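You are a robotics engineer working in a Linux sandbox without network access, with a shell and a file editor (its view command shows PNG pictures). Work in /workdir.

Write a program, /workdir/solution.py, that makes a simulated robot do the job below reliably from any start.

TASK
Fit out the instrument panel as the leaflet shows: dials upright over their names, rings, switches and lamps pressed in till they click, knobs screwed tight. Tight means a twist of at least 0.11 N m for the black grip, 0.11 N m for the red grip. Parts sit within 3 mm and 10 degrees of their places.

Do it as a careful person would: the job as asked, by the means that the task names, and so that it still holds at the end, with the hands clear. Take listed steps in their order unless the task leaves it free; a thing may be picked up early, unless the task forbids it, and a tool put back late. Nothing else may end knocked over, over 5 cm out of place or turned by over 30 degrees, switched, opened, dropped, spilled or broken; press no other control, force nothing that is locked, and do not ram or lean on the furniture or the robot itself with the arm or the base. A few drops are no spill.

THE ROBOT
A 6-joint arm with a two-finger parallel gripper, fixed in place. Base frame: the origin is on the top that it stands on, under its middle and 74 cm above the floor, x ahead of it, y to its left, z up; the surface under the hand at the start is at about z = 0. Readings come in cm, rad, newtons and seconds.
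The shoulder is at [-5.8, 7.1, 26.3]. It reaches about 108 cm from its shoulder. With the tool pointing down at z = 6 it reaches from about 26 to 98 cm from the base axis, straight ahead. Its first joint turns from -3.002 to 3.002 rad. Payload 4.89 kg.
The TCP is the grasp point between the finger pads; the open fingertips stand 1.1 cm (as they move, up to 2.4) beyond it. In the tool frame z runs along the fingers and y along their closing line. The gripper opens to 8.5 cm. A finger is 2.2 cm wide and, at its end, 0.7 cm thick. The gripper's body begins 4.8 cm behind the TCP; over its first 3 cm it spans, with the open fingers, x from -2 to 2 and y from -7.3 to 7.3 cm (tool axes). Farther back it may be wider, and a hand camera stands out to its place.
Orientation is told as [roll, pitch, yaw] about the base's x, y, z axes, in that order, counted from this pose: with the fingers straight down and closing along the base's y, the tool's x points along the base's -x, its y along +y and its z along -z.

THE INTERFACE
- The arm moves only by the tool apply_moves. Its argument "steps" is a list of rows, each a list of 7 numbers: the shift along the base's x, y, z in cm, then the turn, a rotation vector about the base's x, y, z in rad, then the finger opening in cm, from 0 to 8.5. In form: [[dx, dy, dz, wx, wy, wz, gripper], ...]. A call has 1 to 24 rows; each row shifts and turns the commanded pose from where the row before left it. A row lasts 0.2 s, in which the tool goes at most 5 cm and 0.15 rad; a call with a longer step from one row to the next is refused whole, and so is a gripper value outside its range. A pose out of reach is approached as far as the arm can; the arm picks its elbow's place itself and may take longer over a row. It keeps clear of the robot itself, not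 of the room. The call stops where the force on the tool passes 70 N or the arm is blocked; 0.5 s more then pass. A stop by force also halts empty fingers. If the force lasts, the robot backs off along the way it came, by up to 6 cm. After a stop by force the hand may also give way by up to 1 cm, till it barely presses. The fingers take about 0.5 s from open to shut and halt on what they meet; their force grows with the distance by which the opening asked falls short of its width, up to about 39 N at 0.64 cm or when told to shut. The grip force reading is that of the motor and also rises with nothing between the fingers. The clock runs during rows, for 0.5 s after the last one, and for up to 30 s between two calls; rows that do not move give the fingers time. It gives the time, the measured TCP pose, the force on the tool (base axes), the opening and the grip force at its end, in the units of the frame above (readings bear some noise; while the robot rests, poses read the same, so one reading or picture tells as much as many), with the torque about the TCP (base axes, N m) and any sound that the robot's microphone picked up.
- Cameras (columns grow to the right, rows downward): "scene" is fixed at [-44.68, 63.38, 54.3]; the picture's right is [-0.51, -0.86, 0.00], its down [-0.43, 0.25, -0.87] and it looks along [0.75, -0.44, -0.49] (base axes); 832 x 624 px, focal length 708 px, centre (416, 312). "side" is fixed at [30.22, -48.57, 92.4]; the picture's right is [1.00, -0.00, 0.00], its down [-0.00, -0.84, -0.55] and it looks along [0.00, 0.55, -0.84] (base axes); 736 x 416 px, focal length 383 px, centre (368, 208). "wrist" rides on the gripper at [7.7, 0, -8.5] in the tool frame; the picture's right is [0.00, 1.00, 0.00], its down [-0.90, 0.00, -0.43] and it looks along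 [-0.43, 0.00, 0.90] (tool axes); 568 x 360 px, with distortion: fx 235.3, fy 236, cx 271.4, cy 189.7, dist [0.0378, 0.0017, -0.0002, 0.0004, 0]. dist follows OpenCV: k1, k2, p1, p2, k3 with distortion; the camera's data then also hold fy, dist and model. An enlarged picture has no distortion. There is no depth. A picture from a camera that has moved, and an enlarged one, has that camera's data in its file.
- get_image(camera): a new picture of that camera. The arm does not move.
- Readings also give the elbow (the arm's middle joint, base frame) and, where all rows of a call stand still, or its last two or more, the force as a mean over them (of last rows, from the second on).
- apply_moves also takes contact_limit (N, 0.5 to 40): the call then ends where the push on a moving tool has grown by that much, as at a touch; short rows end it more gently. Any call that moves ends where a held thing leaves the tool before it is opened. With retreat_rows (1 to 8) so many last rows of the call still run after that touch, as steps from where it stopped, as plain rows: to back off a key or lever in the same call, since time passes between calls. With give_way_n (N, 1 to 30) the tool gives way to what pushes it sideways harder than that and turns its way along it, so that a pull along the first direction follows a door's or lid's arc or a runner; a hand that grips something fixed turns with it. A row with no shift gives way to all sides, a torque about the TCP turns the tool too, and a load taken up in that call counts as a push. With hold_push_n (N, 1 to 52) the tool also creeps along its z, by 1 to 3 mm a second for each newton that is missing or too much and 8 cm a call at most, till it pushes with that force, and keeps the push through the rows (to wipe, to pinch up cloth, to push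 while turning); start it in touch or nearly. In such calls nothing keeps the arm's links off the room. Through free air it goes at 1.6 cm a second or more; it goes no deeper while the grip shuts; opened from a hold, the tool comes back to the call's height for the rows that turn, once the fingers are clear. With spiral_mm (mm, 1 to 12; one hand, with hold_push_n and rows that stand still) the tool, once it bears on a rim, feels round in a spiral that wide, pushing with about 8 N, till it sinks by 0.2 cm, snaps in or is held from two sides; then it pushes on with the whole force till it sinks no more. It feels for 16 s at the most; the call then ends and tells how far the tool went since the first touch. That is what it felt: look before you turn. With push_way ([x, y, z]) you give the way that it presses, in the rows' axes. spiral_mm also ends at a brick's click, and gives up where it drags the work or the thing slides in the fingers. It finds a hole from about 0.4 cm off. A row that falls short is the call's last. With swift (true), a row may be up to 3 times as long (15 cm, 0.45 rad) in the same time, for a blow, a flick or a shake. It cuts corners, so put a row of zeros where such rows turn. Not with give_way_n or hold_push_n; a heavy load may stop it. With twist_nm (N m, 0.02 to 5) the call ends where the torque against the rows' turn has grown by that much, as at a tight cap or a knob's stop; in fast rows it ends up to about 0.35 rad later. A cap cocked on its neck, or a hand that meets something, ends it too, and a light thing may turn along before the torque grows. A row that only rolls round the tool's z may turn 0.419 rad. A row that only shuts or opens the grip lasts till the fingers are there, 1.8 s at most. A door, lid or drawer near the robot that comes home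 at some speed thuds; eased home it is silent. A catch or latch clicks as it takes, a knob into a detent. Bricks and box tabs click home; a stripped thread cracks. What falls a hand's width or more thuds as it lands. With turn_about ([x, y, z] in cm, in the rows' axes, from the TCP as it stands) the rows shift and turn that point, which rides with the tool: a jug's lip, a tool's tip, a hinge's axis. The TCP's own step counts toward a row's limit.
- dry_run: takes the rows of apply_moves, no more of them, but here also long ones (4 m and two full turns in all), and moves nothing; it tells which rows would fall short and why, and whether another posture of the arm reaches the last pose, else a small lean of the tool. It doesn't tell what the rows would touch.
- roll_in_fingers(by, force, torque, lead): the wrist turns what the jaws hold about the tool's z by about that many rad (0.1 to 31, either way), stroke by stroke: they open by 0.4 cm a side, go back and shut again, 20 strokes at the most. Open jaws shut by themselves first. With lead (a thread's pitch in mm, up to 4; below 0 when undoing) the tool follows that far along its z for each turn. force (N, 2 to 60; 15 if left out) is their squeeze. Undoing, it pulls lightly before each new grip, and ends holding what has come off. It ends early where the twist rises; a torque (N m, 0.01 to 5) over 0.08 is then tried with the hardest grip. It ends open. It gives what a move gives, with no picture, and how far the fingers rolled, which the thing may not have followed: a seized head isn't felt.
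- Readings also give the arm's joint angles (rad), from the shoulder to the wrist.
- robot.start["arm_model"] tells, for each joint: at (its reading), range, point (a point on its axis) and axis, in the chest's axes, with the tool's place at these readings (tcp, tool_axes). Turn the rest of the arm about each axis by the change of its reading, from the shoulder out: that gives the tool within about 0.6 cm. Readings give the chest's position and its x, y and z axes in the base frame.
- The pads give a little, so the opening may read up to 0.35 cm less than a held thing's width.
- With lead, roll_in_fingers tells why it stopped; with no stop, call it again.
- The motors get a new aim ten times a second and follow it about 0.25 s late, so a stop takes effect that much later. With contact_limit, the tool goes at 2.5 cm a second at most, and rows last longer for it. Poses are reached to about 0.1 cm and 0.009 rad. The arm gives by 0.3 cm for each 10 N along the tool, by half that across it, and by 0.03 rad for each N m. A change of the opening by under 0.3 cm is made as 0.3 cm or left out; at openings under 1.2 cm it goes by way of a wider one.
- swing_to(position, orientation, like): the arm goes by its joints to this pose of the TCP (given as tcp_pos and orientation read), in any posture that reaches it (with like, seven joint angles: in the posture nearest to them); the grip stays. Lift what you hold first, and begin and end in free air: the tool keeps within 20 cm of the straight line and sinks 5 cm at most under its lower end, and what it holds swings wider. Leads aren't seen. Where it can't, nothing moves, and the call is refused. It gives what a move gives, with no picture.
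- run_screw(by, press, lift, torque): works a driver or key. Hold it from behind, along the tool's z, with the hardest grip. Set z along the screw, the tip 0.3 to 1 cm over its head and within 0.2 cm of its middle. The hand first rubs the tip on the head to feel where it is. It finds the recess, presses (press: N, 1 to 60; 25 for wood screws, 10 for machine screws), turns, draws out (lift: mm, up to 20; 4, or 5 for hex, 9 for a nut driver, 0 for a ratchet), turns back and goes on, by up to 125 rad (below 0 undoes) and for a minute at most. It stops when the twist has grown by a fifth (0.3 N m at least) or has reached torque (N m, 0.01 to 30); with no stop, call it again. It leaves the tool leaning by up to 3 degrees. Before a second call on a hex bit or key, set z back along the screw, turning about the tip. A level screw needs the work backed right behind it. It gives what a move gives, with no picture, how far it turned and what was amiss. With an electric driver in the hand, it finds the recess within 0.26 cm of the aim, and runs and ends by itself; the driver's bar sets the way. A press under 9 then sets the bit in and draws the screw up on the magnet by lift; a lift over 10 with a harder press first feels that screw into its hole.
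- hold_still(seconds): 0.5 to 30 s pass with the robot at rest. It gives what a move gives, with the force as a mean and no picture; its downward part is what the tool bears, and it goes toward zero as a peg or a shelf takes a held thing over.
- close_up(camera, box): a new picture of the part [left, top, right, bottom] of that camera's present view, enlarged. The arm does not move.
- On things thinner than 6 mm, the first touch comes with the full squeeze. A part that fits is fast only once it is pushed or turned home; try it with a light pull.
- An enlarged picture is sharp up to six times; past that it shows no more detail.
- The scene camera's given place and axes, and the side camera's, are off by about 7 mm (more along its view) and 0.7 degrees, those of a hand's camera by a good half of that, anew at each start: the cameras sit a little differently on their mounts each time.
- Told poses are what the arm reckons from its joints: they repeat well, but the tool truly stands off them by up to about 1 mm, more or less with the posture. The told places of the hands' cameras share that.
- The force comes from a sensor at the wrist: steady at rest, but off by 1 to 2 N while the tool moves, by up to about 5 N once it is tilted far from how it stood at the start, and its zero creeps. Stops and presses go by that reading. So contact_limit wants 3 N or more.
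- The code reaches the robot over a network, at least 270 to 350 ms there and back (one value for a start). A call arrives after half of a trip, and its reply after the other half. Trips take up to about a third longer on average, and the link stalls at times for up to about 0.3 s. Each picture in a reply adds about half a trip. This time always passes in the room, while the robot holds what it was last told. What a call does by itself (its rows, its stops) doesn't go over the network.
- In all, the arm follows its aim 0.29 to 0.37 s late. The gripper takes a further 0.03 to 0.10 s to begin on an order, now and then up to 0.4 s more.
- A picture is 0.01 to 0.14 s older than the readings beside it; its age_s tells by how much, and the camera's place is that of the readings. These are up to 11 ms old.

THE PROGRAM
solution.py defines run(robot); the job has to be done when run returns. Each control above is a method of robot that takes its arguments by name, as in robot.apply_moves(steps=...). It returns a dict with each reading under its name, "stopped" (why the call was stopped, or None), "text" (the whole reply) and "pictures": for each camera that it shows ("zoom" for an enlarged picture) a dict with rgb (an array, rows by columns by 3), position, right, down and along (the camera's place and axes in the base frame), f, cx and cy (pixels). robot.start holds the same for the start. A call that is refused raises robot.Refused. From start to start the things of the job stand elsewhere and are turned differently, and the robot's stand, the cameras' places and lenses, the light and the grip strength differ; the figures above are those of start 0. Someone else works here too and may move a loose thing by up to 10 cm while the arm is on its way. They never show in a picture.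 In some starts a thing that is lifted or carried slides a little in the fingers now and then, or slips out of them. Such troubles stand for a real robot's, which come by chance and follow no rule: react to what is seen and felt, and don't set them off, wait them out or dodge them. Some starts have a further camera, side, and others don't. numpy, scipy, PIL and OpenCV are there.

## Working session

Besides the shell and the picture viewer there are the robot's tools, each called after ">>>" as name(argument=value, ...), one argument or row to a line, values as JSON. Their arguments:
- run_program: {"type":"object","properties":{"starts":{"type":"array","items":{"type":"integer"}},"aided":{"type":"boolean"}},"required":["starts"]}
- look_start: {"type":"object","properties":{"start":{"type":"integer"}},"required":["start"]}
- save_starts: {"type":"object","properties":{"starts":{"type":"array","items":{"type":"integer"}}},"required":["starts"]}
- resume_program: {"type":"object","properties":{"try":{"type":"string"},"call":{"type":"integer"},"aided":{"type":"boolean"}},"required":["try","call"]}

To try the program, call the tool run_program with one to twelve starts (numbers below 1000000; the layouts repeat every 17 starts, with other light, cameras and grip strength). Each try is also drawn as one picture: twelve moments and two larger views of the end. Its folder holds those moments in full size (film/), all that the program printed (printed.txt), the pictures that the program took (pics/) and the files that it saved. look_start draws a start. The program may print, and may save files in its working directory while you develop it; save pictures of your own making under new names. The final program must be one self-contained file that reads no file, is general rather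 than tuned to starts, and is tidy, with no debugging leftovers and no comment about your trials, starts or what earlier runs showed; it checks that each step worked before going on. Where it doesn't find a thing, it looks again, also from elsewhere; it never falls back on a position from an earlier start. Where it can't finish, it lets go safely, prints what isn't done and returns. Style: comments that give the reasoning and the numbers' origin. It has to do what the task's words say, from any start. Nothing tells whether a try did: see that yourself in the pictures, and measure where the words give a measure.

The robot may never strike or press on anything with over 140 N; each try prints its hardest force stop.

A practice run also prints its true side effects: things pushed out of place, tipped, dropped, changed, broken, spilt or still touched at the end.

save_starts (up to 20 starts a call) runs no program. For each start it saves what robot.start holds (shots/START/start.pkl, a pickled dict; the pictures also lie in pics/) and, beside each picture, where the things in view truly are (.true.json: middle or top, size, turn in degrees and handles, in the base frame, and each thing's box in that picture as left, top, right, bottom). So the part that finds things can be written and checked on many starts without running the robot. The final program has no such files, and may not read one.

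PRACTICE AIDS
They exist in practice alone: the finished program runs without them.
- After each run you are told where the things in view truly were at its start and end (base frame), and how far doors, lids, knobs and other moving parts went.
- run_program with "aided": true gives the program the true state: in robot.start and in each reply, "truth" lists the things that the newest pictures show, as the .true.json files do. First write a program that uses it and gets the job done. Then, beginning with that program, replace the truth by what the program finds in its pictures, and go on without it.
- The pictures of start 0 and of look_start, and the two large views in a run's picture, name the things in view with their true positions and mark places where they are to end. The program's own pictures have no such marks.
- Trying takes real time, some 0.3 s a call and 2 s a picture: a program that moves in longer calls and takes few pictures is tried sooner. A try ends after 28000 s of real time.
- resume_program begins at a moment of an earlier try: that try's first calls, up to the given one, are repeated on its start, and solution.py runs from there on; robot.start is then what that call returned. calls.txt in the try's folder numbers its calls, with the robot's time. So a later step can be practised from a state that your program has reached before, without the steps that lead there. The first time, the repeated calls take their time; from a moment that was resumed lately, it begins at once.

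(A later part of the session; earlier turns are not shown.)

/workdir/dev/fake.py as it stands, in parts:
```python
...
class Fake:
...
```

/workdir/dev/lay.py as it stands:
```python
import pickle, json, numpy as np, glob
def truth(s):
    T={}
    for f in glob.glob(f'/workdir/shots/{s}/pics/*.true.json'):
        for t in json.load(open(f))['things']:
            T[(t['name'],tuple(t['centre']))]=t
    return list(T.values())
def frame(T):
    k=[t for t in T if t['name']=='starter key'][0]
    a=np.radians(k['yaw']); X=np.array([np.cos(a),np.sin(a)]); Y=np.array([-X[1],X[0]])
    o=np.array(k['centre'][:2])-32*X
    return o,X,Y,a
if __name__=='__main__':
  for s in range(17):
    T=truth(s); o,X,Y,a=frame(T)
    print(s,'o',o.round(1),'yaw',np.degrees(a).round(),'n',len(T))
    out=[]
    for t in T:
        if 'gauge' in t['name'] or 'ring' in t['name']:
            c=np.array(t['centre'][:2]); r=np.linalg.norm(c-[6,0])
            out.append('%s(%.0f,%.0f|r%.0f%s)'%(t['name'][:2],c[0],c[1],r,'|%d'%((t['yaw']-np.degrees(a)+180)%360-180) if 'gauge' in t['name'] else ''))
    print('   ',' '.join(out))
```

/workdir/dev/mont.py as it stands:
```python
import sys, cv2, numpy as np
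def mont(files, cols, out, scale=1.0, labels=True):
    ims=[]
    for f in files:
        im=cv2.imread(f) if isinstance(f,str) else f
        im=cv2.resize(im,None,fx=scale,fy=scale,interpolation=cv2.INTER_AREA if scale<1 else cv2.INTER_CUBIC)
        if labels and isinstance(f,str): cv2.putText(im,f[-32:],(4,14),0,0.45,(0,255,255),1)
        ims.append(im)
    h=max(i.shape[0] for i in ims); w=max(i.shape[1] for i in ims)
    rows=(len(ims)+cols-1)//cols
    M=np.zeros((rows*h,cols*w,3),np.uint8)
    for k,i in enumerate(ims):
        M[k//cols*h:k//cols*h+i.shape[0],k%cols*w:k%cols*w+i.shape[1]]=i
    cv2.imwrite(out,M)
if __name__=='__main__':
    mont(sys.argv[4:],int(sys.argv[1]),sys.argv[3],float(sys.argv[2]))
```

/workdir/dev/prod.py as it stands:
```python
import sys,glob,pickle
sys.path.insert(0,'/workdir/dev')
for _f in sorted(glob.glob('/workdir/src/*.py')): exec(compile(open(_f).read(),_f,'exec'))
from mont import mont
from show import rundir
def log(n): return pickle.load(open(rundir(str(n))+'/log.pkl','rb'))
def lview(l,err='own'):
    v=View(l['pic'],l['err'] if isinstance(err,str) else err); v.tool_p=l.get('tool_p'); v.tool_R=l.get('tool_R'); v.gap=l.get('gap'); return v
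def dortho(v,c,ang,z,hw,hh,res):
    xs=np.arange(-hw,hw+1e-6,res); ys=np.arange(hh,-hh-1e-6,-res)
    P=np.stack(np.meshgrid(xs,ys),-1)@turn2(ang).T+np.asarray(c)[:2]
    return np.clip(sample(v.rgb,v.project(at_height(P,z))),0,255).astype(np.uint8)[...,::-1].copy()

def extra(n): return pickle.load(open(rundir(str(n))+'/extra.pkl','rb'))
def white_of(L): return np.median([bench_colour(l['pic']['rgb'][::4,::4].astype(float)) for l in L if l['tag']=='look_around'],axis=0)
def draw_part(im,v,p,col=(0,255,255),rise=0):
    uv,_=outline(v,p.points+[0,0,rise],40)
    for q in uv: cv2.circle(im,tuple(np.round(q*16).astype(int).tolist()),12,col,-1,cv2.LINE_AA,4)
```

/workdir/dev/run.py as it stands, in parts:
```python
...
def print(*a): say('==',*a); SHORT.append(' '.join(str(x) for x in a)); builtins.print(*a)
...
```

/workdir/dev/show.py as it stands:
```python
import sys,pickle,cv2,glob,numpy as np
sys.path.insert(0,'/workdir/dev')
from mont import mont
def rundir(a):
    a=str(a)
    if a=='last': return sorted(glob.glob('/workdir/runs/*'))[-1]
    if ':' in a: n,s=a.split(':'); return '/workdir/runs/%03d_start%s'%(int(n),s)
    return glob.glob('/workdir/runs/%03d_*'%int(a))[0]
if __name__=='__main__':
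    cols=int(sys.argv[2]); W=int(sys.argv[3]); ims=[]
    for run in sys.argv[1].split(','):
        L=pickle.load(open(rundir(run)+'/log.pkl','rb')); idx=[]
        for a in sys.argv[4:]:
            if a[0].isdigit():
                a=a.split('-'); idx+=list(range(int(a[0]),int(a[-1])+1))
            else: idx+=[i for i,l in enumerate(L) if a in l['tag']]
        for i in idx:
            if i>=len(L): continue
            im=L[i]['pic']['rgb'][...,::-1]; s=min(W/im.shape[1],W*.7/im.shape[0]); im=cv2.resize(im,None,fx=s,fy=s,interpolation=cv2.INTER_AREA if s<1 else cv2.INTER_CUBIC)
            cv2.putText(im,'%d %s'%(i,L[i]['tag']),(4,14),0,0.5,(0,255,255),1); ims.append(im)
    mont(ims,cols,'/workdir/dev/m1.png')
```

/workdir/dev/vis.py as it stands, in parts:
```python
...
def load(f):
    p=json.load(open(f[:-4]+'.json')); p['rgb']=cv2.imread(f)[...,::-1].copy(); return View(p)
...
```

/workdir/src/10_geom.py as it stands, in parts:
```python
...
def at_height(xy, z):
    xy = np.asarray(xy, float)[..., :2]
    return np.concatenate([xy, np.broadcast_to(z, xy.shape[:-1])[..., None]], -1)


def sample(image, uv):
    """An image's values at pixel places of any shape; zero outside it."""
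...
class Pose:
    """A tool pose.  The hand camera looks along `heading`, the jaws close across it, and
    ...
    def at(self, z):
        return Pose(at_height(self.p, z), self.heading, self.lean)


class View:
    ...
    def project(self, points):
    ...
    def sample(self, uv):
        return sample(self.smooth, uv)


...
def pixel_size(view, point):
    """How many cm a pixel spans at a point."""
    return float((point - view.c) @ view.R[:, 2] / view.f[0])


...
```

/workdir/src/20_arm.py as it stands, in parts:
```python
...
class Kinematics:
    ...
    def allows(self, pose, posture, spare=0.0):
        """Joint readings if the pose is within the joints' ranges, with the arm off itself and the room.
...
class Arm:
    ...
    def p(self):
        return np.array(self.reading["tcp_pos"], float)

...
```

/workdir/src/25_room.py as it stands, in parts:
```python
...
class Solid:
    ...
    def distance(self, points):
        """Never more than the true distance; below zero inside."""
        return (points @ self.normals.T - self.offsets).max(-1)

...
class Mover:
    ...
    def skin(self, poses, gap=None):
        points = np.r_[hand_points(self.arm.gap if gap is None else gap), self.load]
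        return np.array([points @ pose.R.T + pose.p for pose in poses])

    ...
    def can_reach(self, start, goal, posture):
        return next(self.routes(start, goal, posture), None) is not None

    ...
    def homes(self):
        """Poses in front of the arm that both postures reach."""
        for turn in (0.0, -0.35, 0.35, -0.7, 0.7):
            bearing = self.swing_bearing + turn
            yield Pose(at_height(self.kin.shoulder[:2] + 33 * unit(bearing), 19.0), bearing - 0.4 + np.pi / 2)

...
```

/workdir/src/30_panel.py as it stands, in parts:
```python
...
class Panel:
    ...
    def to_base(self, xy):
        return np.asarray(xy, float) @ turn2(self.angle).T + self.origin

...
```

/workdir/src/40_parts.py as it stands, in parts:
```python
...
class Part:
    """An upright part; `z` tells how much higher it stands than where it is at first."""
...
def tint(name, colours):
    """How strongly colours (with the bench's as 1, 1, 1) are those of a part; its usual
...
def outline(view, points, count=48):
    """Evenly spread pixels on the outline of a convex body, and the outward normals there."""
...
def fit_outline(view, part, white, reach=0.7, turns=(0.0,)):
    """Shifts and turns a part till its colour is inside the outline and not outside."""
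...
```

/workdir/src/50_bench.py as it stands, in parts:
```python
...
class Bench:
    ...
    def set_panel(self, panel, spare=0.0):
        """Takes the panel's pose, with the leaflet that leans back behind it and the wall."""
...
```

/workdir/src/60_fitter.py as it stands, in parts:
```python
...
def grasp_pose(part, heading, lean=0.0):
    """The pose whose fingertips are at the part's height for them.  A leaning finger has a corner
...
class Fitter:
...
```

```bash
cd /workdir && cat > dev/odd.sh <<'EOF'
#!/bin/bash
# unusual events of a batch
for d in /workdir/runs/$1_*; do echo "== $(basename $d)"; 
awk '/^[a-z]/{step=$1" "$2" "$NF} /!!|caught|put away|spiral|grip False|loaded|Stopped|search 1 |search 18 False/{print "   ["step"]"$0} /^  in /{if($2>0.35||$2<-0.15)print "   ["step"]"$0} /^  check/{print "CHK",$0}' $d/short.txt | grep -v CHK | cut -c1-170
grep -h ">>" $d/trace.txt | grep -v "fingers rolled\|strokes\|twist at the wrist\|heard: snap$\|contact_limit\|grown by\|two sides\|hold_push\|pushes with\|since the first touch" | sed 's/[0-9.]\+/N/g' | cut -c1-170 | sort | uniq -c
done
EOF
chmod +x dev/odd.sh; dev/odd.sh 017
```

```text
== 017_start2006
   [fuel gauge #34]  grip False lean 0.0 posture 1 gap 6.08
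   [bezel ring #272]  in -0.21 [0.03 0.03]  
   [black knob #503]  spiral from z 9.29
   [black knob #503]  in 0.19 [-0.04 -0.02] spiral 
     27     >> stopped in row N: the force on the tool changed by as much as was asked
      5     >> stopped in row N: the held thing left the tool; the commanded pose is now the measured one
== 017_start2007
   [toggle 572.0 #318]  spiral from z 7.83
   [toggle 572.0 #318]  in 0.06 [ 0.11 -0.02] spiral click
   [toggle 703.5 #383]  spiral from z 7.80
   [toggle 703.5 #383]  in 0.02 [-0.08  0.  ] spiral click
   [red lens #413]  spiral from z 7.78
   [red lens #413]  in 0.14 [-0.06 -0.2 ] spiral 
   [black knob #483]  spiral from z 9.64
   [black knob #483]  in 0.24 [-0.02  0.07] spiral 
   [red knob #510]  put away 2.64
     27     >> stopped in row N: the force on the tool changed by as much as was asked
      5     >> stopped in row N: the held thing left the tool; the commanded pose is now the measured one
== 017_start2008
   [black knob #470]  spiral from z 9.45
   [black knob #470]  in 0.25 [-0.12  0.  ] spiral 
   [starter key #515]  spiral from z 9.01
   [starter key #515]  in 0.10 [ 0.02 -0.08] spiral 
     28     >> stopped in row N: the force on the tool changed by as much as was asked
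      5     >> stopped in row N: the held thing left the tool; the commanded pose is now the measured one
== 017_start2009
   [bezel ring #243]  grip False lean -0.2 posture 1 gap 6.85
   [black knob #467]  put away 2.65
   [red knob #510]  put away 2.6
     30     >> stopped in row N: the force on the tool changed by as much as was asked
      1     >> stopped in row N: the force on the tool passed its limit at N N (the readings are from after the stop); the commanded pose is now the measured one
      3     >> stopped in row N: the held thing left the tool; the commanded pose is now the measured one
== 017_start2010
   [horizon gauge #88]  spiral from z 6.66
   [horizon gauge #88]  caught True
   [horizon gauge #88]  in 0.53 [ 0.07 -0.13] spiral 
   [horizon gauge #88]  in 0.53 [ 0.07 -0.13] spiral 
   [horizon gauge #88]  !! fit_once it sits askew
   [red knob #544]  put away 2.64
     29     >> stopped in row N: the force on the tool changed by as much as was asked
      4     >> stopped in row N: the held thing left the tool; the commanded pose is now the measured one
== 017_start2011
   [red knob #511]  put away 2.59
     29     >> stopped in row N: the force on the tool changed by as much as was asked
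      5     >> stopped in row N: the held thing left the tool; the commanded pose is now the measured one
== 017_start2012
   [speed gauge #59]  grip False lean 0.0 posture -1 gap 6.12
   [black knob #535]  spiral from z 9.41
   [black knob #535]  in 0.24 [-0.01  0.05] spiral 
   [red knob #559]  put away 2.58
   [starter key #618]  spiral from z 8.96
   [starter key #618]  in 0.07 [-0.06  0.05] spiral 
     30     >> stopped in row N: the force on the tool changed by as much as was asked
      5     >> stopped in row N: the held thing left the tool; the commanded pose is now the measured one
== 017_start2013
   [black knob #498]  put away 2.56
   [red knob #555]  spiral from z 9.57
   [red knob #555]  in 0.24 [ 0.08 -0.1 ] spiral 
     29     >> stopped in row N: the force on the tool changed by as much as was asked
      5     >> stopped in row N: the held thing left the tool; the commanded pose is now the measured one
== 017_start2014
   [speed gauge #59]  spiral from z 8.22
   [speed gauge #59]  in -0.05 [0.06 0.03] spiral 
   [green lens #464]  spiral from z 7.22
   [green lens #464]  in 0.25 [ 0.12 -0.04] spiral 
   [black knob #497]  put away 2.64
     29     >> stopped in row N: the force on the tool changed by as much as was asked
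      4     >> stopped in row N: the held thing left the tool; the commanded pose is now the measured one
== 017_start2015
   [speed gauge #58]  put away 4.79
   [speed gauge #58]  swing False loaded
   [speed gauge #58]  swing False loaded
   [speed gauge #58]  swing False loaded
   [speed gauge #58]  swing False loaded
   [speed gauge #58]  swing False loaded
   [speed gauge #58]  swing False loaded
   [speed gauge #58]  swing False loaded
   [speed gauge #58]  swing False loaded
   [speed gauge #58]  swing False loaded
   [speed gauge #58]  swing False loaded
   [speed gauge #58]  swing False loaded
   [speed gauge #58]  swing False loaded
   [speed gauge #58]  swing False loaded
   [speed gauge #58]  swing False loaded
   [speed gauge #58]  swing False loaded
   [speed gauge #58]  swing False loaded
   [speed gauge #58]  swing False loaded
   [speed gauge #58]  swing False loaded
   [speed gauge #58]  swing False loaded
   [speed gauge #58]  swing False loaded
   [speed gauge #58]  swing False loaded
   [speed gauge #58]  swing False loaded
   [speed gauge #58]  swing False loaded
   [speed gauge #58]  swing False loaded
   [speed gauge #58]  swing False loaded
   [speed gauge #58]  swing False loaded
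   [speed gauge #58]  swing False loaded
   [speed gauge #58]  swing False loaded
   [speed gauge #58]  swing False loaded
   [speed gauge #58]  swing False loaded
   [speed gauge #58]  swing False loaded
   [speed gauge #58]  swing False loaded
   [speed gauge #58]  swing False loaded
   [speed gauge #58]  swing False loaded
   [speed gauge #58]  swing False loaded
   [speed gauge #58]  swing False loaded
   [speed gauge #58]  swing False loaded
   [speed gauge #58]  swing False loaded
   [speed gauge #58]  swing False loaded
   [speed gauge #58]  swing False loaded
   [speed gauge #58]  swing False loaded
   [speed gauge #58]  swing False loaded
   [speed gauge #58]  swing False loaded
   [speed gauge #58]  swing False loaded
   [speed gauge #58]  swing False loaded
   [speed gauge #58]  swing False loaded
   [speed gauge #58]  swing False loaded
   [speed gauge #58]  swing False loaded
   [speed gauge #58]  swing False loaded
   [speed gauge #58]  swing False loaded
   [speed gauge #58]  swing False loaded
   [speed gauge #58]  swing False loaded
   [speed gauge #58]  swing False loaded
   [speed gauge #58]  swing False loaded
   [speed gauge #58]  swing False loaded
   [speed gauge #58]  swing False loaded
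   [speed gauge #58]  swing False loaded
   [speed gauge #58]  swing False loaded
   [speed gauge #58]  swing False loaded
   [speed gauge #58]  swing False loaded
   [speed gauge #58]  swing False loaded
   [speed gauge #58]  swing False loaded
   [speed gauge #58]  swing False loaded
   [speed gauge #58]  swing False loaded
   [speed gauge #58]  swing False loaded
   [speed gauge #58]  swing False loaded
   [speed gauge #58]  swing False loaded
   [speed gauge #58]  swing False loaded
   [speed gauge #58]  swing False loaded
   [speed gauge #58]  swing False loaded
   [speed gauge #58]  swing False loaded
   [speed gauge #58]  swing False loaded
   [speed gauge #58]  swing False loaded
   [speed gauge #58]  swing False loaded
   [speed gauge #58]  swing False loaded
   [speed gauge #58]  swing False loaded
   [speed gauge #58]  swing False loaded
   [speed gauge #58]  swing False loaded
   [speed gauge #58]  swing False loaded
   [speed gauge #58]  swing False loaded
   [speed gauge #58]  swing False loaded
   [speed gauge #58]  swing False loaded
   [speed gauge #58]  swing False loaded
   [speed gauge #58]  swing False loaded
   [speed gauge #58]  swing False loaded
   [speed gauge #58]  swing False loaded
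   [speed gauge #58]  swing False loaded
   [speed gauge #58]  swing False loaded
   [speed gauge #58]  swing False loaded
   [speed gauge #58]  swing False loaded
   [speed gauge #58]  swing False loaded
   [speed gauge #58]  swing False loaded
   [speed gauge #58]  swing False loaded
   [speed gauge #58]  swing False loaded
   [speed gauge #58]  !! put_away there is no place to set it down
   [speed gauge #58]  !! fit_once there is no place to set it down
   [speed gauge #58]  put away 4.79
   [speed gauge #58]  swing False loaded
   [speed gauge #58]  swing False loaded
   [speed gauge #58]  swing False loaded
   [speed gauge #58]  swing False loaded
   [speed gauge #58]  swing False loaded
   [speed gauge #58]  swing False loaded
   [speed gauge #58]  swing False loaded
   [speed gauge #58]  swing False loaded
   [speed gauge #58]  swing False loaded
   [speed gauge #58]  swing False loaded
   [speed gauge #58]  swing False loaded
   [speed gauge #58]  swing False loaded
   [speed gauge #58]  swing False loaded
   [speed gauge #58]  swing False loaded
   [speed gauge #58]  swing False loaded
   [speed gauge #58]  swing False loaded
   [speed gauge #58]  swing False loaded
   [speed gauge #58]  swing False loaded
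   [speed gauge #58]  swing False loaded
   [speed gauge #58]  swing False loaded
   [speed gauge #58]  swing False loaded
   [speed gauge #58]  swing False loaded
   [speed gauge #58]  swing False loaded
   [speed gauge #58]  swing False loaded
   [speed gauge #58]  swing False loaded
   [speed gauge #58]  swing False loaded
   [speed gauge #58]  swing False loaded
   [speed gauge #58]  swing False loaded
   [speed gauge #58]  swing False loaded
   [speed gauge #58]  swing False loaded
   [speed gauge #58]  swing False loaded
   [speed gauge #58]  swing False loaded
   [speed gauge #58]  swing False loaded
   [speed gauge #58]  swing False loaded
   [speed gauge #58]  swing False loaded
   [speed gauge #58]  swing False loaded
   [speed gauge #58]  swing False loaded
   [speed gauge #58]  swing False loaded
   [speed gauge #58]  swing False loaded
   [speed gauge #58]  swing False loaded
   [speed gauge #58]  swing False loaded
   [speed gauge #58]  swing False loaded
   [speed gauge #58]  swing False loaded
   [speed gauge #58]  swing False loaded
   [speed gauge #58]  swing False loaded
   [speed gauge #58]  swing False loaded
   [speed gauge #58]  swing False loaded
   [speed gauge #58]  swing False loaded
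   [speed gauge #58]  swing False loaded
   [speed gauge #58]  swing False loaded
   [speed gauge #58]  swing False loaded
   [speed gauge #58]  swing False loaded
   [speed gauge #58]  swing False loaded
   [speed gauge #58]  swing False loaded
   [speed gauge #58]  swing False loaded
   [speed gauge #58]  swing False loaded
   [speed gauge #58]  swing False loaded
   [speed gauge #58]  swing False loaded
   [speed gauge #58]  swing False loaded
   [speed gauge #58]  swing False loaded
   [speed gauge #58]  swing False loaded
   [speed gauge #58]  swing False loaded
   [speed gauge #58]  swing False loaded
   [speed gauge #58]  swing False loaded
   [speed gauge #58]  swing False loaded
   [speed gauge #58]  swing False loaded
   [speed gauge #58]  swing False loaded
   [speed gauge #58]  swing False loaded
   [speed gauge #58]  swing False loaded
   [speed gauge #58]  swing False loaded
   [speed gauge #58]  swing False loaded
   [speed gauge #58]  swing False loaded
   [speed gauge #58]  swing False loaded
   [speed gauge #58]  swing False loaded
   [speed gauge #58]  swing False loaded
   [speed gauge #58]  swing False loaded
   [speed gauge #58]  swing False loaded
   [speed gauge #58]  swing False loaded
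   [speed gauge #58]  swing False loaded
   [speed gauge #58]  swing False loaded
   [speed gauge #58]  swing False loaded
   [speed gauge #58]  swing False loaded
   [speed gauge #58]  swing False loaded
   [speed gauge #58]  swing False loaded
   [speed gauge #58]  swing False loaded
   [speed gauge #58]  swing False loaded
   [speed gauge #58]  swing False loaded
   [speed gauge #58]  swing False loaded
   [speed gauge #58]  swing False loaded
   [speed gauge #58]  swing False loaded
   [speed gauge #58]  swing False loaded
   [speed gauge #58]  swing False loaded
   [speed gauge #58]  swing False loaded
   [speed gauge #58]  swing False loaded
   [speed gauge #58]  !! put_away there is no place to set it down
   [speed gauge #58]  put away 4.79
   [speed gauge #58]  swing False loaded
   [speed gauge #58]  swing False loaded
   [speed gauge #58]  swing False loaded
   [speed gauge #58]  swing False loaded
   [speed gauge #58]  swing False loaded
   [speed gauge #58]  swing False loaded
   [speed gauge #58]  swing False loaded
   [speed gauge #58]  swing False loaded
   [speed gauge #58]  swing False loaded
   [speed gauge #58]  swing False loaded
   [speed gauge #58]  swing False loaded
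   [speed gauge #58]  swing False loaded
   [speed gauge #58]  swing False loaded
   [speed gauge #58]  swing False loaded
   [speed gauge #58]  swing False loaded
   [speed gauge #58]  swing False loaded
   [speed gauge #58]  swing False loaded
   [speed gauge #58]  swing False loaded
   [speed gauge #58]  swing False loaded
   [speed gauge #58]  swing False loaded
   [speed gauge #58]  swing False loaded
   [speed gauge #58]  swing False loaded
   [speed gauge #58]  swing False loaded
   [speed gauge #58]  swing False loaded
   [speed gauge #58]  swing False loaded
   [speed gauge #58]  swing False loaded
   [speed gauge #58]  swing False loaded
   [speed gauge #58]  swing False loaded
   [speed gauge #58]  swing False loaded
   [speed gauge #58]  swing False loaded
   [speed gauge #58]  swing False loaded
   [speed gauge #58]  swing False loaded
   [speed gauge #58]  swing False loaded
   [speed gauge #58]  swing False loaded
   [speed gauge #58]  swing False loaded
   [speed gauge #58]  swing False loaded
   [speed gauge #58]  swing False loaded
   [speed gauge #58]  swing False loaded
   [speed gauge #58]  swing False loaded
   [speed gauge #58]  swing False loaded
   [speed gauge #58]  swing False loaded
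   [speed gauge #58]  swing False loaded
   [speed gauge #58]  swing False loaded
   [speed gauge #58]  swing False loaded
   [speed gauge #58]  swing False loaded
   [speed gauge #58]  swing False loaded
   [speed gauge #58]  swing False loaded
   [speed gauge #58]  swing False loaded
   [speed gauge #58]  swing False loaded
   [speed gauge #58]  swing False loaded
   [speed gauge #58]  swing False loaded
   [speed gauge #58]  swing False loaded
   [speed gauge #58]  swing False loaded
   [speed gauge #58]  swing False loaded
   [speed gauge #58]  swing False loaded
   [speed gauge #58]  swing False loaded
   [speed gauge #58]  swing False loaded
   [speed gauge #58]  swing False loaded
   [speed gauge #58]  swing False loaded
   [speed gauge #58]  swing False loaded
   [speed gauge #58]  swing False loaded
   [speed gauge #58]  swing False loaded
   [speed gauge #58]  swing False loaded
   [speed gauge #58]  swing False loaded
   [speed gauge #58]  swing False loaded
   [speed gauge #58]  swing False loaded
   [speed gauge #58]  swing False loaded
   [speed gauge #58]  swing False loaded
   [speed gauge #58]  swing False loaded
   [speed gauge #58]  swing False loaded
   [speed gauge #58]  swing False loaded
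   [speed gauge #58]  swing False loaded
   [speed gauge #58]  swing False loaded
   [speed gauge #58]  swing False loaded
   [speed gauge #58]  swing False loaded
< truncated lines 340-510 >
...d gauge #58]  swing False loaded
   [speed gauge #58]  swing False loaded
   [speed gauge #58]  swing False loaded
   [speed gauge #58]  swing False loaded
   [speed gauge #58]  swing False loaded
   [speed gauge #58]  swing False loaded
   [speed gauge #58]  swing False loaded
   [speed gauge #58]  swing False loaded
   [speed gauge #58]  swing False loaded
   [speed gauge #58]  swing False loaded
   [speed gauge #58]  swing False loaded
   [speed gauge #58]  swing False loaded
   [speed gauge #58]  swing False loaded
   [speed gauge #58]  swing False loaded
   [speed gauge #58]  swing False loaded
   [speed gauge #58]  swing False loaded
   [speed gauge #58]  swing False loaded
   [speed gauge #58]  swing False loaded
   [speed gauge #58]  swing False loaded
   [speed gauge #58]  swing False loaded
   [speed gauge #58]  swing False loaded
   [speed gauge #58]  swing False loaded
   [speed gauge #58]  swing False loaded
   [speed gauge #58]  swing False loaded
   [speed gauge #58]  swing False loaded
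   [speed gauge #58]  swing False loaded
   [speed gauge #58]  swing False loaded
   [speed gauge #58]  swing False loaded
   [speed gauge #58]  swing False loaded
   [speed gauge #58]  swing False loaded
   [speed gauge #58]  swing False loaded
   [speed gauge #58]  swing False loaded
   [speed gauge #58]  swing False loaded
   [speed gauge #58]  swing False loaded
   [speed gauge #58]  swing False loaded
   [speed gauge #58]  swing False loaded
   [speed gauge #58]  swing False loaded
   [speed gauge #58]  swing False loaded
   [speed gauge #58]  swing False loaded
   [speed gauge #58]  swing False loaded
   [speed gauge #58]  swing False loaded
   [speed gauge #58]  swing False loaded
   [speed gauge #58]  !! put_away there is no place to set it down
   [speed gauge #58]  !! fit_once there is no place to set it down
   [speed gauge #58]  put away 4.79
   [speed gauge #58]  swing False loaded
   [speed gauge #58]  swing False loaded
   [speed gauge #58]  swing False loaded
   [speed gauge #58]  swing False loaded
   [speed gauge #58]  swing False loaded
   [speed gauge #58]  swing False loaded
   [speed gauge #58]  swing False loaded
   [speed gauge #58]  swing False loaded
   [speed gauge #58]  swing False loaded
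   [speed gauge #58]  swing False loaded
   [speed gauge #58]  swing False loaded
   [speed gauge #58]  swing False loaded
   [speed gauge #58]  swing False loaded
   [speed gauge #58]  swing False loaded
   [speed gauge #58]  swing False loaded
   [speed gauge #58]  swing False loaded
   [speed gauge #58]  swing False loaded
   [speed gauge #58]  swing False loaded
   [speed gauge #58]  swing False loaded
   [speed gauge #58]  swing False loaded
   [speed gauge #58]  swing False loaded
   [speed gauge #58]  swing False loaded
   [speed gauge #58]  swing False loaded
   [speed gauge #58]  swing False loaded
   [speed gauge #58]  swing False loaded
   [speed gauge #58]  swing False loaded
   [speed gauge #58]  swing False loaded
   [speed gauge #58]  swing False loaded
   [speed gauge #58]  swing False loaded
   [speed gauge #58]  swing False loaded
   [speed gauge #58]  swing False loaded
   [speed gauge #58]  swing False loaded
   [speed gauge #58]  swing False loaded
   [speed gauge #58]  swing False loaded
   [speed gauge #58]  swing False loaded
   [speed gauge #58]  swing False loaded
   [speed gauge #58]  swing False loaded
   [speed gauge #58]  swing False loaded
   [speed gauge #58]  swing False loaded
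   [speed gauge #58]  swing False loaded
   [speed gauge #58]  swing False loaded
   [speed gauge #58]  swing False loaded
   [speed gauge #58]  swing False loaded
   [speed gauge #58]  swing False loaded
   [speed gauge #58]  swing False loaded
   [speed gauge #58]  swing False loaded
   [speed gauge #58]  swing False loaded
   [speed gauge #58]  swing False loaded
   [speed gauge #58]  swing False loaded
   [speed gauge #58]  swing False loaded
   [speed gauge #58]  swing False loaded
   [speed gauge #58]  swing False loaded
   [speed gauge #58]  swing False loaded
   [speed gauge #58]  swing False loaded
   [speed gauge #58]  swing False loaded
   [speed gauge #58]  swing False loaded
   [speed gauge #58]  swing False loaded
   [speed gauge #58]  swing False loaded
   [speed gauge #58]  swing False loaded
   [speed gauge #58]  swing False loaded
   [speed gauge #58]  swing False loaded
   [speed gauge #58]  swing False loaded
   [speed gauge #58]  swing False loaded
   [speed gauge #58]  swing False loaded
   [speed gauge #58]  swing False loaded
   [speed gauge #58]  swing False loaded
   [speed gauge #58]  swing False loaded
   [speed gauge #58]  swing False loaded
   [speed gauge #58]  swing False loaded
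   [speed gauge #58]  swing False loaded
   [speed gauge #58]  swing False loaded
   [speed gauge #58]  swing False loaded
   [speed gauge #58]  swing False loaded
   [speed gauge #58]  swing False loaded
   [speed gauge #58]  swing False loaded
   [speed gauge #58]  swing False loaded
   [speed gauge #58]  swing False loaded
   [speed gauge #58]  swing False loaded
   [speed gauge #58]  swing False loaded
   [speed gauge #58]  swing False loaded
   [speed gauge #58]  swing False loaded
   [speed gauge #58]  swing False loaded
   [speed gauge #58]  swing False loaded
   [speed gauge #58]  swing False loaded
   [speed gauge #58]  swing False loaded
   [speed gauge #58]  swing False loaded
   [speed gauge #58]  swing False loaded
   [speed gauge #58]  swing False loaded
   [speed gauge #58]  swing False loaded
   [speed gauge #58]  swing False loaded
   [speed gauge #58]  swing False loaded
   [speed gauge #58]  swing False loaded
   [speed gauge #58]  swing False loaded
   [speed gauge #58]  swing False loaded
   [speed gauge #58]  !! put_away there is no place to set it down
   [speed gauge #58]  put away 4.79
   [speed gauge #58]  swing False loaded
   [speed gauge #58]  swing False loaded
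   [speed gauge #58]  swing False loaded
   [speed gauge #58]  swing False loaded
   [speed gauge #58]  swing False loaded
   [speed gauge #58]  swing False loaded
   [speed gauge #58]  swing False loaded
   [speed gauge #58]  swing False loaded
   [speed gauge #58]  swing False loaded
   [speed gauge #58]  swing False loaded
   [speed gauge #58]  swing False loaded
   [speed gauge #58]  swing False loaded
   [speed gauge #58]  swing False loaded
   [speed gauge #58]  swing False loaded
   [speed gauge #58]  swing False loaded
   [speed gauge #58]  swing False loaded
   [speed gauge #58]  swing False loaded
   [speed gauge #58]  swing False loaded
   [speed gauge #58]  swing False loaded
   [speed gauge #58]  swing False loaded
   [speed gauge #58]  swing False loaded
   [speed gauge #58]  swing False loaded
   [speed gauge #58]  swing False loaded
   [speed gauge #58]  swing False loaded
   [speed gauge #58]  swing False loaded
   [speed gauge #58]  swing False loaded
   [speed gauge #58]  swing False loaded
   [speed gauge #58]  swing False loaded
   [speed gauge #58]  swing False loaded
   [speed gauge #58]  swing False loaded
   [speed gauge #58]  swing False loaded
   [speed gauge #58]  swing False loaded
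   [speed gauge #58]  swing False loaded
   [speed gauge #58]  swing False loaded
   [speed gauge #58]  swing False loaded
   [speed gauge #58]  swing False loaded
   [speed gauge #58]  swing False loaded
   [speed gauge #58]  swing False loaded
   [speed gauge #58]  swing False loaded
   [speed gauge #58]  swing False loaded
   [speed gauge #58]  swing False loaded
   [speed gauge #58]  swing False loaded
   [speed gauge #58]  swing False loaded
   [speed gauge #58]  swing False loaded
   [speed gauge #58]  swing False loaded
   [speed gauge #58]  swing False loaded
   [speed gauge #58]  swing False loaded
   [speed gauge #58]  swing False loaded
   [speed gauge #58]  swing False loaded
   [speed gauge #58]  swing False loaded
   [speed gauge #58]  swing False loaded
   [speed gauge #58]  swing False loaded
   [speed gauge #58]  swing False loaded
   [speed gauge #58]  swing False loaded
   [speed gauge #58]  swing False loaded
   [speed gauge #58]  swing False loaded
   [speed gauge #58]  swing False loaded
   [speed gauge #58]  swing False loaded
   [speed gauge #58]  swing False loaded
   [speed gauge #58]  swing False loaded
   [speed gauge #58]  swing False loaded
   [speed gauge #58]  swing False loaded
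   [speed gauge #58]  swing False loaded
   [speed gauge #58]  swing False loaded
   [speed gauge #58]  swing False loaded
   [speed gauge #58]  swing False loaded
   [speed gauge #58]  swing False loaded
   [speed gauge #58]  swing False loaded
   [speed gauge #58]  swing False loaded
   [speed gauge #58]  swing False loaded
   [speed gauge #58]  swing False loaded
   [speed gauge #58]  swing False loaded
   [speed gauge #58]  swing False loaded
   [speed gauge #58]  swing False loaded
   [speed gauge #58]  swing False loaded
   [speed gauge #58]  swing False loaded
   [speed gauge #58]  swing False loaded
   [speed gauge #58]  swing False loaded
   [speed gauge #58]  swing False loaded
   [speed gauge #58]  swing False loaded
   [speed gauge #58]  swing False loaded
   [speed gauge #58]  swing False loaded
   [speed gauge #58]  swing False loaded
   [speed gauge #58]  swing False loaded
   [speed gauge #58]  swing False loaded
   [speed gauge #58]  swing False loaded
   [speed gauge #58]  swing False loaded
   [speed gauge #58]  swing False loaded
   [speed gauge #58]  swing False loaded
   [speed gauge #58]  swing False loaded
   [speed gauge #58]  swing False loaded
   [speed gauge #58]  swing False loaded
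   [speed gauge #58]  swing False loaded
   [speed gauge #58]  swing False loaded
   [speed gauge #58]  !! put_away there is no place to set it down
   [speed gauge #58]  !! fit_once there is no place to set it down
   [speed gauge #58]  !! fit there is no place to set it down
   [speed gauge #58]Stopped at the speed gauge: there is no place to set it down.
   [speed gauge #58]  put away 4.79
   [speed gauge #58]  swing False loaded
   [speed gauge #58]  swing False loaded
   [speed gauge #58]  swing False loaded
   [speed gauge #58]  swing False loaded
   [speed gauge #58]  swing False loaded
   [speed gauge #58]  swing False loaded
   [speed gauge #58]  swing False loaded
   [speed gauge #58]  swing False loaded
   [speed gauge #58]  swing False loaded
   [speed gauge #58]  swing False loaded
   [speed gauge #58]  swing False loaded
   [speed gauge #58]  swing False loaded
   [speed gauge #58]  swing False loaded
   [speed gauge #58]  swing False loaded
   [speed gauge #58]  swing False loaded
   [speed gauge #58]  swing False loaded
   [speed gauge #58]  swing False loaded
   [speed gauge #58]  swing False loaded
   [speed gauge #58]  swing False loaded
   [speed gauge #58]  swing False loaded
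   [speed gauge #58]  swing False loaded
   [speed gauge #58]  swing False loaded
   [speed gauge #58]  swing False loaded
   [speed gauge #58]  swing False loaded
   [speed gauge #58]  swing False loaded
   [speed gauge #58]  swing False loaded
   [speed gauge #58]  swing False loaded
   [speed gauge #58]  swing False loaded
   [speed gauge #58]  swing False loaded
   [speed gauge #58]  swing False loaded
   [speed gauge #58]  swing False loaded
   [speed gauge #58]  swing False loaded
   [speed gauge #58]  swing False loaded
   [speed gauge #58]  swing False loaded
   [speed gauge #58]  swing False loaded
   [speed gauge #58]  swing False loaded
   [speed gauge #58]  swing False loaded
   [speed gauge #58]  swing False loaded
   [speed gauge #58]  swing False loaded
   [speed gauge #58]  swing False loaded
   [speed gauge #58]  swing False loaded
   [speed gauge #58]  swing False loaded
   [speed gauge #58]  swing False loaded
   [speed gauge #58]  swing False loaded
   [speed gauge #58]  swing False loaded
   [speed gauge #58]  swing False loaded
   [speed gauge #58]  swing False loaded
   [speed gauge #58]  swing False loaded
   [speed gauge #58]  swing False loaded
   [speed gauge #58]  swing False loaded
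   [speed gauge #58]  swing False loaded
   [speed gauge #58]  swing False loaded
   [speed gauge #58]  swing False loaded
   [speed gauge #58]  swing False loaded
   [speed gauge #58]  swing False loaded
   [speed gauge #58]  swing False loaded
   [speed gauge #58]  swing False loaded
   [speed gauge #58]  swing False loaded
   [speed gauge #58]  swing False loaded
   [speed gauge #58]  swing False loaded
   [speed gauge #58]  swing False loaded
   [speed gauge #58]  swing False loaded
   [speed gauge #58]  swing False loaded
   [speed gauge #58]  swing False loaded
   [speed gauge #58]  swing False loaded
   [speed gauge #58]  swing False loaded
   [speed gauge #58]  swing False loaded
   [speed gauge #58]  swing False loaded
   [speed gauge #58]  swing False loaded
   [speed gauge #58]  swing False loaded
   [speed gauge #58]  swing False loaded
   [speed gauge #58]  swing False loaded
   [speed gauge #58]  swing False loaded
   [speed gauge #58]  swing False loaded
   [speed gauge #58]  swing False loaded
   [speed gauge #58]  swing False loaded
   [speed gauge #58]  swing False loaded
   [speed gauge #58]  swing False loaded
   [speed gauge #58]  swing False loaded
   [speed gauge #58]  swing False loaded
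   [speed gauge #58]  swing False loaded
   [speed gauge #58]  swing False loaded
   [speed gauge #58]  swing False loaded
   [speed gauge #58]  swing False loaded
   [speed gauge #58]  swing False loaded
   [speed gauge #58]  swing False loaded
   [speed gauge #58]  swing False loaded
   [speed gauge #58]  swing False loaded
   [speed gauge #58]  swing False loaded
   [speed gauge #58]  swing False loaded
   [speed gauge #58]  swing False loaded
   [speed gauge #58]  swing False loaded
   [speed gauge #58]  swing False loaded
   [speed gauge #58]  swing False loaded
   [speed gauge #58]  !! put_away there is no place to set it down
      2     >> stopped in row N: the force on the tool changed by as much as was asked
== 017_start2018
   [black knob #482]  put away 2.55
   [starter key #562]  spiral from z 8.97
   [starter key #562]  in 0.08 [ 0.04 -0.07] spiral 
     29     >> stopped in row N: the force on the tool changed by as much as was asked
      5     >> stopped in row N: the held thing left the tool; the commanded pose is now the measured one
== 017_start2019
   [engine gauge #135]  spiral from z 6.81
   [engine gauge #135]  caught True
   [engine gauge #135]  in 0.65 [0.06 0.18] spiral 
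   [engine gauge #135]  in 0.65 [0.06 0.18] spiral 
   [black knob #489]  spiral from z 9.37
   [black knob #489]  in 0.22 [-0.07  0.03] spiral 
   [red knob #514]  put away 2.65
   [red knob #514]  spiral from z 9.37
   [red knob #514]  in 0.13 [-0.01 -0.02] spiral 
     28     >> stopped in row N: the force on the tool changed by as much as was asked
      3     >> stopped in row N: the held thing left the tool; the commanded pose is now the measured one
```

```bash
cd /workdir && sed -i 's/| grep -v CHK | cut -c1-170/| grep -v CHK | uniq | head -14 | cut -c1-150/; s/grep -v "fingers rolled/grep -v "changed by as much\\|held thing left\\|fingers rolled/' dev/odd.sh; tail -9 runs/017_start2015/calls.txt | cut -c1-160; grep -n "passed its limit" -B8 -A7 runs/017_start2009/trace.txt | cut -c1-200
cat > dev/t19.py <<'EOF'
from prod import *
from fake import Fake
R=Fake(9); F=Fitter(R); B=F.bench; o,a=extra('17:2015')['panel']; B.set_panel(Panel(o,a))
g=Pose((0.89,16.1,4.6),1.567,0.5); part=Part('speed gauge',g.p[:2]+[0,0]); 
d=grasp_pose(part,1.567,.5); part.xy=part.xy+(g.p-d.p)[:2]; print(part.xy)
F.mover.load=(np.r_[part.points]-g.p)@g.R; F.arm.gap=0
s=Pose((0.96,16.1,11.56),1.567,0.5)
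for z in (4.6,8,11.56,12,13,14,16,20,25): print(z,F.kin.allows(s.at(z),1,-.04), [round(x.distance(F.mover.skin([s.at(z)])).min(),2) for x in F.mover.solids[:3]])
for h in F.mover.homes(): print(h.p,F.mover.can_reach(s,h,1))
EOF
python3 dev/t19.py
```

```text
71 124.8 s apply_moves
72 126.6 s apply_moves
73 162.4 s apply_moves
74 164.5 s apply_moves
75 166.3 s apply_moves
76 167.9 s apply_moves
77 168.4 s dry_run
78 172.6 s apply_moves
79 172.9 s close_up
250-   [pic 32 look]
251-   [pic 33 close_look]
252-==   seen bezel ring [-0.04 -0.04] 0.0 0.42
253-#249 apply g/grip t 432.3 p [24.83, -20.52, 11.36] o [0.0, -0.196, 2.352] F [-0.31, -0.13, 0.45] T [0.0, -0.05, 0.01] gap 6.85 0.0 
254-#250 apply g/grip t 438.1 p [24.83, -20.53, 5.65] o [0.0, -0.196, 2.352] F [-0.7, -0.1, 0.6] T [-0.01, -0.11, 0.01] gap 6.85 0.1 {'contact_limit': 7}
255-#251 apply g/grip t 442.0 p [24.85, -20.52, 2.4] o [0.0, -0.196, 2.352] F [-0.3, -0.1, 0.7] T [-0.01, -0.06, 0.02] gap 6.85 0.1 {'contact_limit': 7}
256-#252 apply g/settle t 443.4 p [24.85, -20.52, 2.4] o [0.0, -0.196, 2.352] F [-0.37, -0.09, 0.7] T [0.0, -0.11, 0.01] gap 6.85 0.1 
257-#253 apply g/jaws t 445.4 p [24.82, -20.53, 2.59] o [-0.001, -0.199, 2.354] F [-0.24, 0.64, 6.75] T [0.06, -0.01, 0.0] gap 0.0 41.0 
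258:    >> stopped in row 3: the force on the tool passed its limit at 76 N (the readings are from after the stop); the commanded pose is now the measured one
259-#254 apply g/jaws t 447.9 p [24.81, -20.5, 2.55] o [0.0, -0.201, 2.354] F [-0.46, 0.2, 0.84] T [-0.05, -0.08, 0.01] gap 6.85 0.0 
260-#255 apply g/back_out t 449.7 p [24.9, -20.46, 11.35] o [0.0, -0.201, 2.354] F [-0.86, 0.65, 0.51] T [0.01, -0.02, 0.0] gap 6.85 0.0 
261-==   grip False lean -0.2 posture 1 gap 6.85
262-#258 apply g/follow t 456.6 p [24.85, -20.46, 11.35] o [-0.004, -0.201, -2.882] F [-0.5, 0.4, 0.5] T [-0.07, -0.08, 0.03] gap 8.53 0.0 
263-   [pic 34 look]
264-   [pic 35 close_look]
265-==   seen bezel ring [-0.31 -0.27] 0.0 -0.01
[ 0.8885994  15.73106568]
4.6 [ 1.25327276  0.1413122   0.          2.74475604  2.4068344   1.71929514
 -0.27738457] [np.float64(2.67), np.float64(1.04), np.float64(5.32)]
8 [ 1.25327276 -0.04574148  0.          2.71491273  2.1899374   1.71929514
 -0.27738457] [np.float64(1.18), np.float64(1.04), np.float64(5.32)]
11.56 [ 1.25327276 -0.20751117  0.          2.66902708  1.98228206  1.71929514
 -0.27738457] [np.float64(1.18), np.float64(1.39), np.float64(5.32)]
12 [ 1.25327276 -0.22491147  0.          2.6624936   1.95834828  1.71929514
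 -0.27738457] [np.float64(1.18), np.float64(1.39), np.float64(5.32)]
13 None [np.float64(1.18), np.float64(1.4), np.float64(5.32)]
14 None [np.float64(1.4), np.float64(2.4), np.float64(5.32)]
16 None [np.float64(1.53), np.float64(4.4), np.float64(5.32)]
20 None [np.float64(5.3), np.float64(8.4), np.float64(5.32)]
25 None [np.float64(10.3), np.float64(13.4), np.float64(5.32)]
[33.3970786  18.38565395 19.        ] False
[38.04389745  7.87597717 19.        ] False
[25.42823865 26.66477353 19.        ] False
[38.80524716 -3.58991041 19.        ] False
[15.10363588 31.70945481 19.        ] False
```

```bash
cd /workdir && for s in "2010 horizon" "2019 engine"; do set -- $s; awk -v n="== $2 gauge" 'index($0,n)==1{f=1} f&&/jaws|back_out|follow|settle|touch|spiral|check|g\/grip/{print; if(++c>19) exit}' runs/017_start$1/trace.txt | sed 's/ o \[[^]]*\]//; s/{.*//' | cut -c1-150 | tail -14; echo; done; grep -h "rolled" runs/017_*/short.txt | sed "s/[(,]/ /g" | awk '{s+=$2; if($0~/torque/){printf "%.1f ",s; s=0}}'; echo; grep -h "check" runs/017_*/short.txt | grep key; grep -h pressed runs/017_*/short.txt | sort | uniq -c
```

```text
#99 apply g/settle t 175.2 p [33.57, 46.28, 4.41] F [-0.2, 0.4, 0.8] T [-0.06, -0.02, 0.0] gap 6.12 0.0 
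#100 apply g/jaws t 177.0 p [33.58, 46.28, 4.43] F [-0.22, 0.33, 1.04] T [-0.02, -0.01, 0.0] gap 4.76 44.1 
#101 apply g/grip t 178.9 p [33.68, 46.23, 6.38] F [0.3, 1.0, 0.2] T [-0.14, 0.03, 0.01] gap 4.76 44.9 
#102 apply g/back_out t 180.8 p [33.64, 46.21, 11.38] F [-0.03, -0.06, 0.38] T [-0.09, 0.03, 0.0] gap 4.76 44.3 
#105 apply g/follow t 185.1 p [40.76, 10.02, 9.92] F [0.0, 0.3, 0.1] T [-0.03, -0.01, 0.01] gap 4.72 44.1 
#106 apply g/settle t 186.6 p [40.77, 10.03, 9.91] F [0.02, 0.2, 0.21] T [-0.05, -0.03, 0.01] gap 4.72 44.1 
#107 apply g/settle t 188.1 p [40.68, 10.06, 9.93] F [0.1, 0.4, 0.3] T [-0.05, 0.0, 0.02] gap 4.72 44.1 
#108 apply g/touch_down t 194.1 p [40.7, 10.06, 6.81] F [0.8, 0.7, 0.6] T [-0.1, 0.11, 0.01] gap 4.72 44.4 
#109 apply g/touch_down t 195.8 p [40.69, 10.08, 6.66] F [0.3, 0.5, 0.8] T [-0.07, 0.03, 0.02] gap 4.72 43.6 
==   spiral from z 6.66
#110 apply g/insert t 201.0 p [40.71, 9.95, 6.65] F [0.04, -0.36, 7.98] T [-0.04, -0.02, 0.02] gap 4.72 43.9 
    >> the tool went since the first touch: [0.0, -0.12, 0.01]
==   in 0.53 [ 0.07 -0.13] spiral 
#115 apply g/jaws t 210.4 p [40.77, 9.94, 6.75] F [-0.31, 0.19, -0.12] T [-0.01, -0.06, 0.01] gap 5.72 0.0 

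#150 apply g/settle t 277.3 p [20.18, 41.56, 4.5] F [0.04, 0.11, -0.25] T [0.01, 0.01, -0.01] gap 6.12 0.0 
#151 apply g/settle t 278.7 p [20.28, 41.57, 4.51] F [-0.1, -0.1, -0.5] T [0.04, 0.01, -0.01] gap 6.12 0.1 
#152 apply g/settle t 280.1 p [20.22, 41.44, 4.5] F [0.0, 0.5, -0.4] T [-0.03, 0.02, -0.01] gap 6.12 0.0 
#153 apply g/jaws t 281.9 p [20.22, 41.44, 4.51] F [0.07, 0.31, -0.47] T [0.02, 0.06, 0.0] gap 4.71 37.7 
#154 apply g/grip t 283.7 p [20.29, 41.54, 6.41] F [0.4, 0.2, -1.2] T [0.01, 0.1, -0.05] gap 4.71 38.0 
#155 apply g/back_out t 285.4 p [20.28, 41.51, 11.3] F [0.22, 0.14, -0.62] T [-0.03, 0.09, -0.01] gap 4.71 37.9 
#158 apply g/follow t 292.0 p [26.7, 19.96, 13.34] F [0.0, 0.4, -1.0] T [-0.04, 0.01, -0.01] gap 4.71 37.2 
#159 apply g/follow t 297.8 p [33.43, -2.61, 13.33] F [0.1, -0.1, -1.0] T [0.01, 0.03, 0.02] gap 4.71 37.9 
#160 apply g/follow t 299.3 p [33.72, -3.54, 9.98] F [0.0, 0.3, -0.8] T [-0.01, 0.03, 0.01] gap 4.71 38.6 
#161 apply g/settle t 300.7 p [33.66, -3.78, 9.98] F [0.2, 0.5, -0.9] T [-0.04, 0.07, 0.0] gap 4.71 38.0 
#162 apply g/settle t 302.1 p [33.58, -3.79, 9.98] F [0.2, 0.5, -1.2] T [-0.05, 0.08, -0.01] gap 4.71 37.8 
#163 apply g/settle t 303.4 p [33.57, -3.79, 9.97] F [0.1, 0.5, -1.0] T [-0.06, 0.08, -0.02] gap 4.71 37.6 
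#164 apply g/touch_down t 309.2 p [33.66, -3.77, 6.85] F [0.0, 0.4, -0.9] T [0.0, 0.01, -0.01] gap 4.71 38.1 
#165 apply g/touch_down t 310.7 p [33.66, -3.77, 6.81] F [0.2, 0.0, 0.0] T [0.02, 0.02, -0.01] gap 4.71 37.6 

42.2 37.7 38.9 37.5 38.8 37.9 38.0 37.8 37.8 37.5 37.8 37.2 41.3 37.4 37.6 37.3 37.9 37.5 37.5 37.8 37.8 37.3 
  check starter key [ 0.   -0.02] 0.0 0.98
  check starter key [0.   0.02] 1.7 0.00
  check starter key [0.   0.02] 0.0 0.96
  check starter key [ 0.06 -0.1 ] 0.0 0.98
  check starter key [-0.02  0.04] 0.0 0.98
  check starter key [-0.02  0.  ] 0.0 0.94
  check starter key [-0.04  0.  ] 0.0 0.00
  check starter key [-0.04  0.  ] 0.0 0.97
  check starter key [-0.02  0.02] 0.0 0.96
  check starter key [ 0.02 -0.02] 0.0 0.99
  check starter key [ 0.08 -0.1 ] 0.0 0.99
  check starter key [0.02 0.02] 0.0 0.99
  check starter key [-0.02  0.  ] 0.0 0.00
  check starter key [ 0.06 -0.08] 0.0 0.97
     87   pressed 24
     18   pressed 37
```

```bash
cd /workdir && cat > dev/t20.py <<'EOF'
# key: median tint inside the outline in close looks, and of the wood beside it
from prod import *
import os
ims=[]
for d in sorted(glob.glob('/workdir/runs/017_*')):
    L=pickle.load(open(d+'/log.pkl','rb')); E=pickle.load(open(d+'/extra.pkl','rb')); P=Panel(*E['panel']); W=E['white']; out=[]
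    for l in L:
        if l['tag']!='close_look': continue
        v=lview(l)
        for xy,z in ((P.to_base((32,10)),0),(P.to_base((0,0)),2.3)):
            uv=v.project(at_height(xy,3+z))
            if np.linalg.norm(uv-v.size/2)>25 or l['t']<1000: continue
            p=fit_outline(v,Part('starter key',xy,P.angle,z=z),W); f=tint('starter key',v.smooth/W).astype(np.float32)
            uv,nn=outline(v,p.points); inward=np.array([.2,.45,.7])[:,None,None]*(uv.mean(0)-uv); a=sample(f,uv+inward)
            out.append('%s in %.2f p25 %.2f p75 %.2f out %.2f'%('seat' if z else 'rack',np.median(a),*np.percentile(a,[25,75]),np.median(sample(f,uv+nn*.3/pixel_size(v,p.middle)))))
            if np.median(a)<1.9: ims.append(cv2.resize(v.rgb[...,::-1],(284,180)))
    print(os.path.basename(d),out)
mont(ims,4,'/workdir/dev/m1.png')
EOF
python3 dev/t20.py
```

```text
Traceback (most recent call last):
  File "/workdir/dev/t20.py", line 12, in <module>
    if np.linalg.norm(uv-v.size/2)>25 or l['t']<1000: continue
                                         ^^^^^^^^^^^
TypeError: '<' not supported between instances of 'NoneType' and 'int'
```

```bash
cd /workdir && sed -i "s/ or l\['t'\]<1000: continue/ or L.index(l) is None: continue/; s/    for l in L:/    for l in L[-9:]:/; s/ or L.index(l) is None//" dev/t20.py && python3 dev/t20.py
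```

```text
017_start2006 ['rack in 2.39 p25 2.35 p75 2.42 out 0.88', 'seat in 1.80 p25 1.60 p75 1.88 out -0.10']
017_start2007 ['rack in 2.37 p25 2.30 p75 2.42 out 0.90', 'seat in 1.67 p25 1.55 p75 1.84 out -0.03', 'seat in 1.82 p25 1.76 p75 1.90 out -0.19']
017_start2008 ['rack in 2.50 p25 2.48 p75 2.52 out 0.90', 'seat in 2.05 p25 1.84 p75 2.14 out 0.04']
017_start2009 ['rack in 2.22 p25 2.18 p75 2.28 out 0.95', 'seat in 2.07 p25 1.80 p75 2.23 out 0.03']
017_start2010 ['rack in 2.41 p25 2.37 p75 2.43 out 0.86', 'seat in 1.73 p25 1.62 p75 1.86 out -0.03']
017_start2011 ['rack in 2.47 p25 2.44 p75 2.49 out 0.88', 'seat in 1.66 p25 1.58 p75 1.79 out 0.00', 'seat in 1.95 p25 1.88 p75 2.00 out -0.13']
017_start2012 ['rack in 2.35 p25 2.33 p75 2.37 out 0.87', 'seat in 1.73 p25 1.61 p75 1.88 out -0.02']
017_start2013 ['rack in 2.46 p25 2.42 p75 2.48 out 0.85', 'seat in 2.07 p25 1.67 p75 2.18 out -0.04']
017_start2014 ['rack in 2.47 p25 2.38 p75 2.50 out 0.90', 'seat in 2.00 p25 1.80 p75 2.10 out 0.07']
017_start2015 []
017_start2018 ['rack in 2.48 p25 2.45 p75 2.50 out 0.90', 'seat in 1.94 p25 1.71 p75 2.03 out 0.06']
017_start2019 ['rack in 1.76 p25 1.69 p75 2.19 out 0.81', 'seat in 1.68 p25 1.41 p75 2.17 out -0.24', 'seat in 1.91 p25 1.86 p75 1.95 out -0.17']
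```

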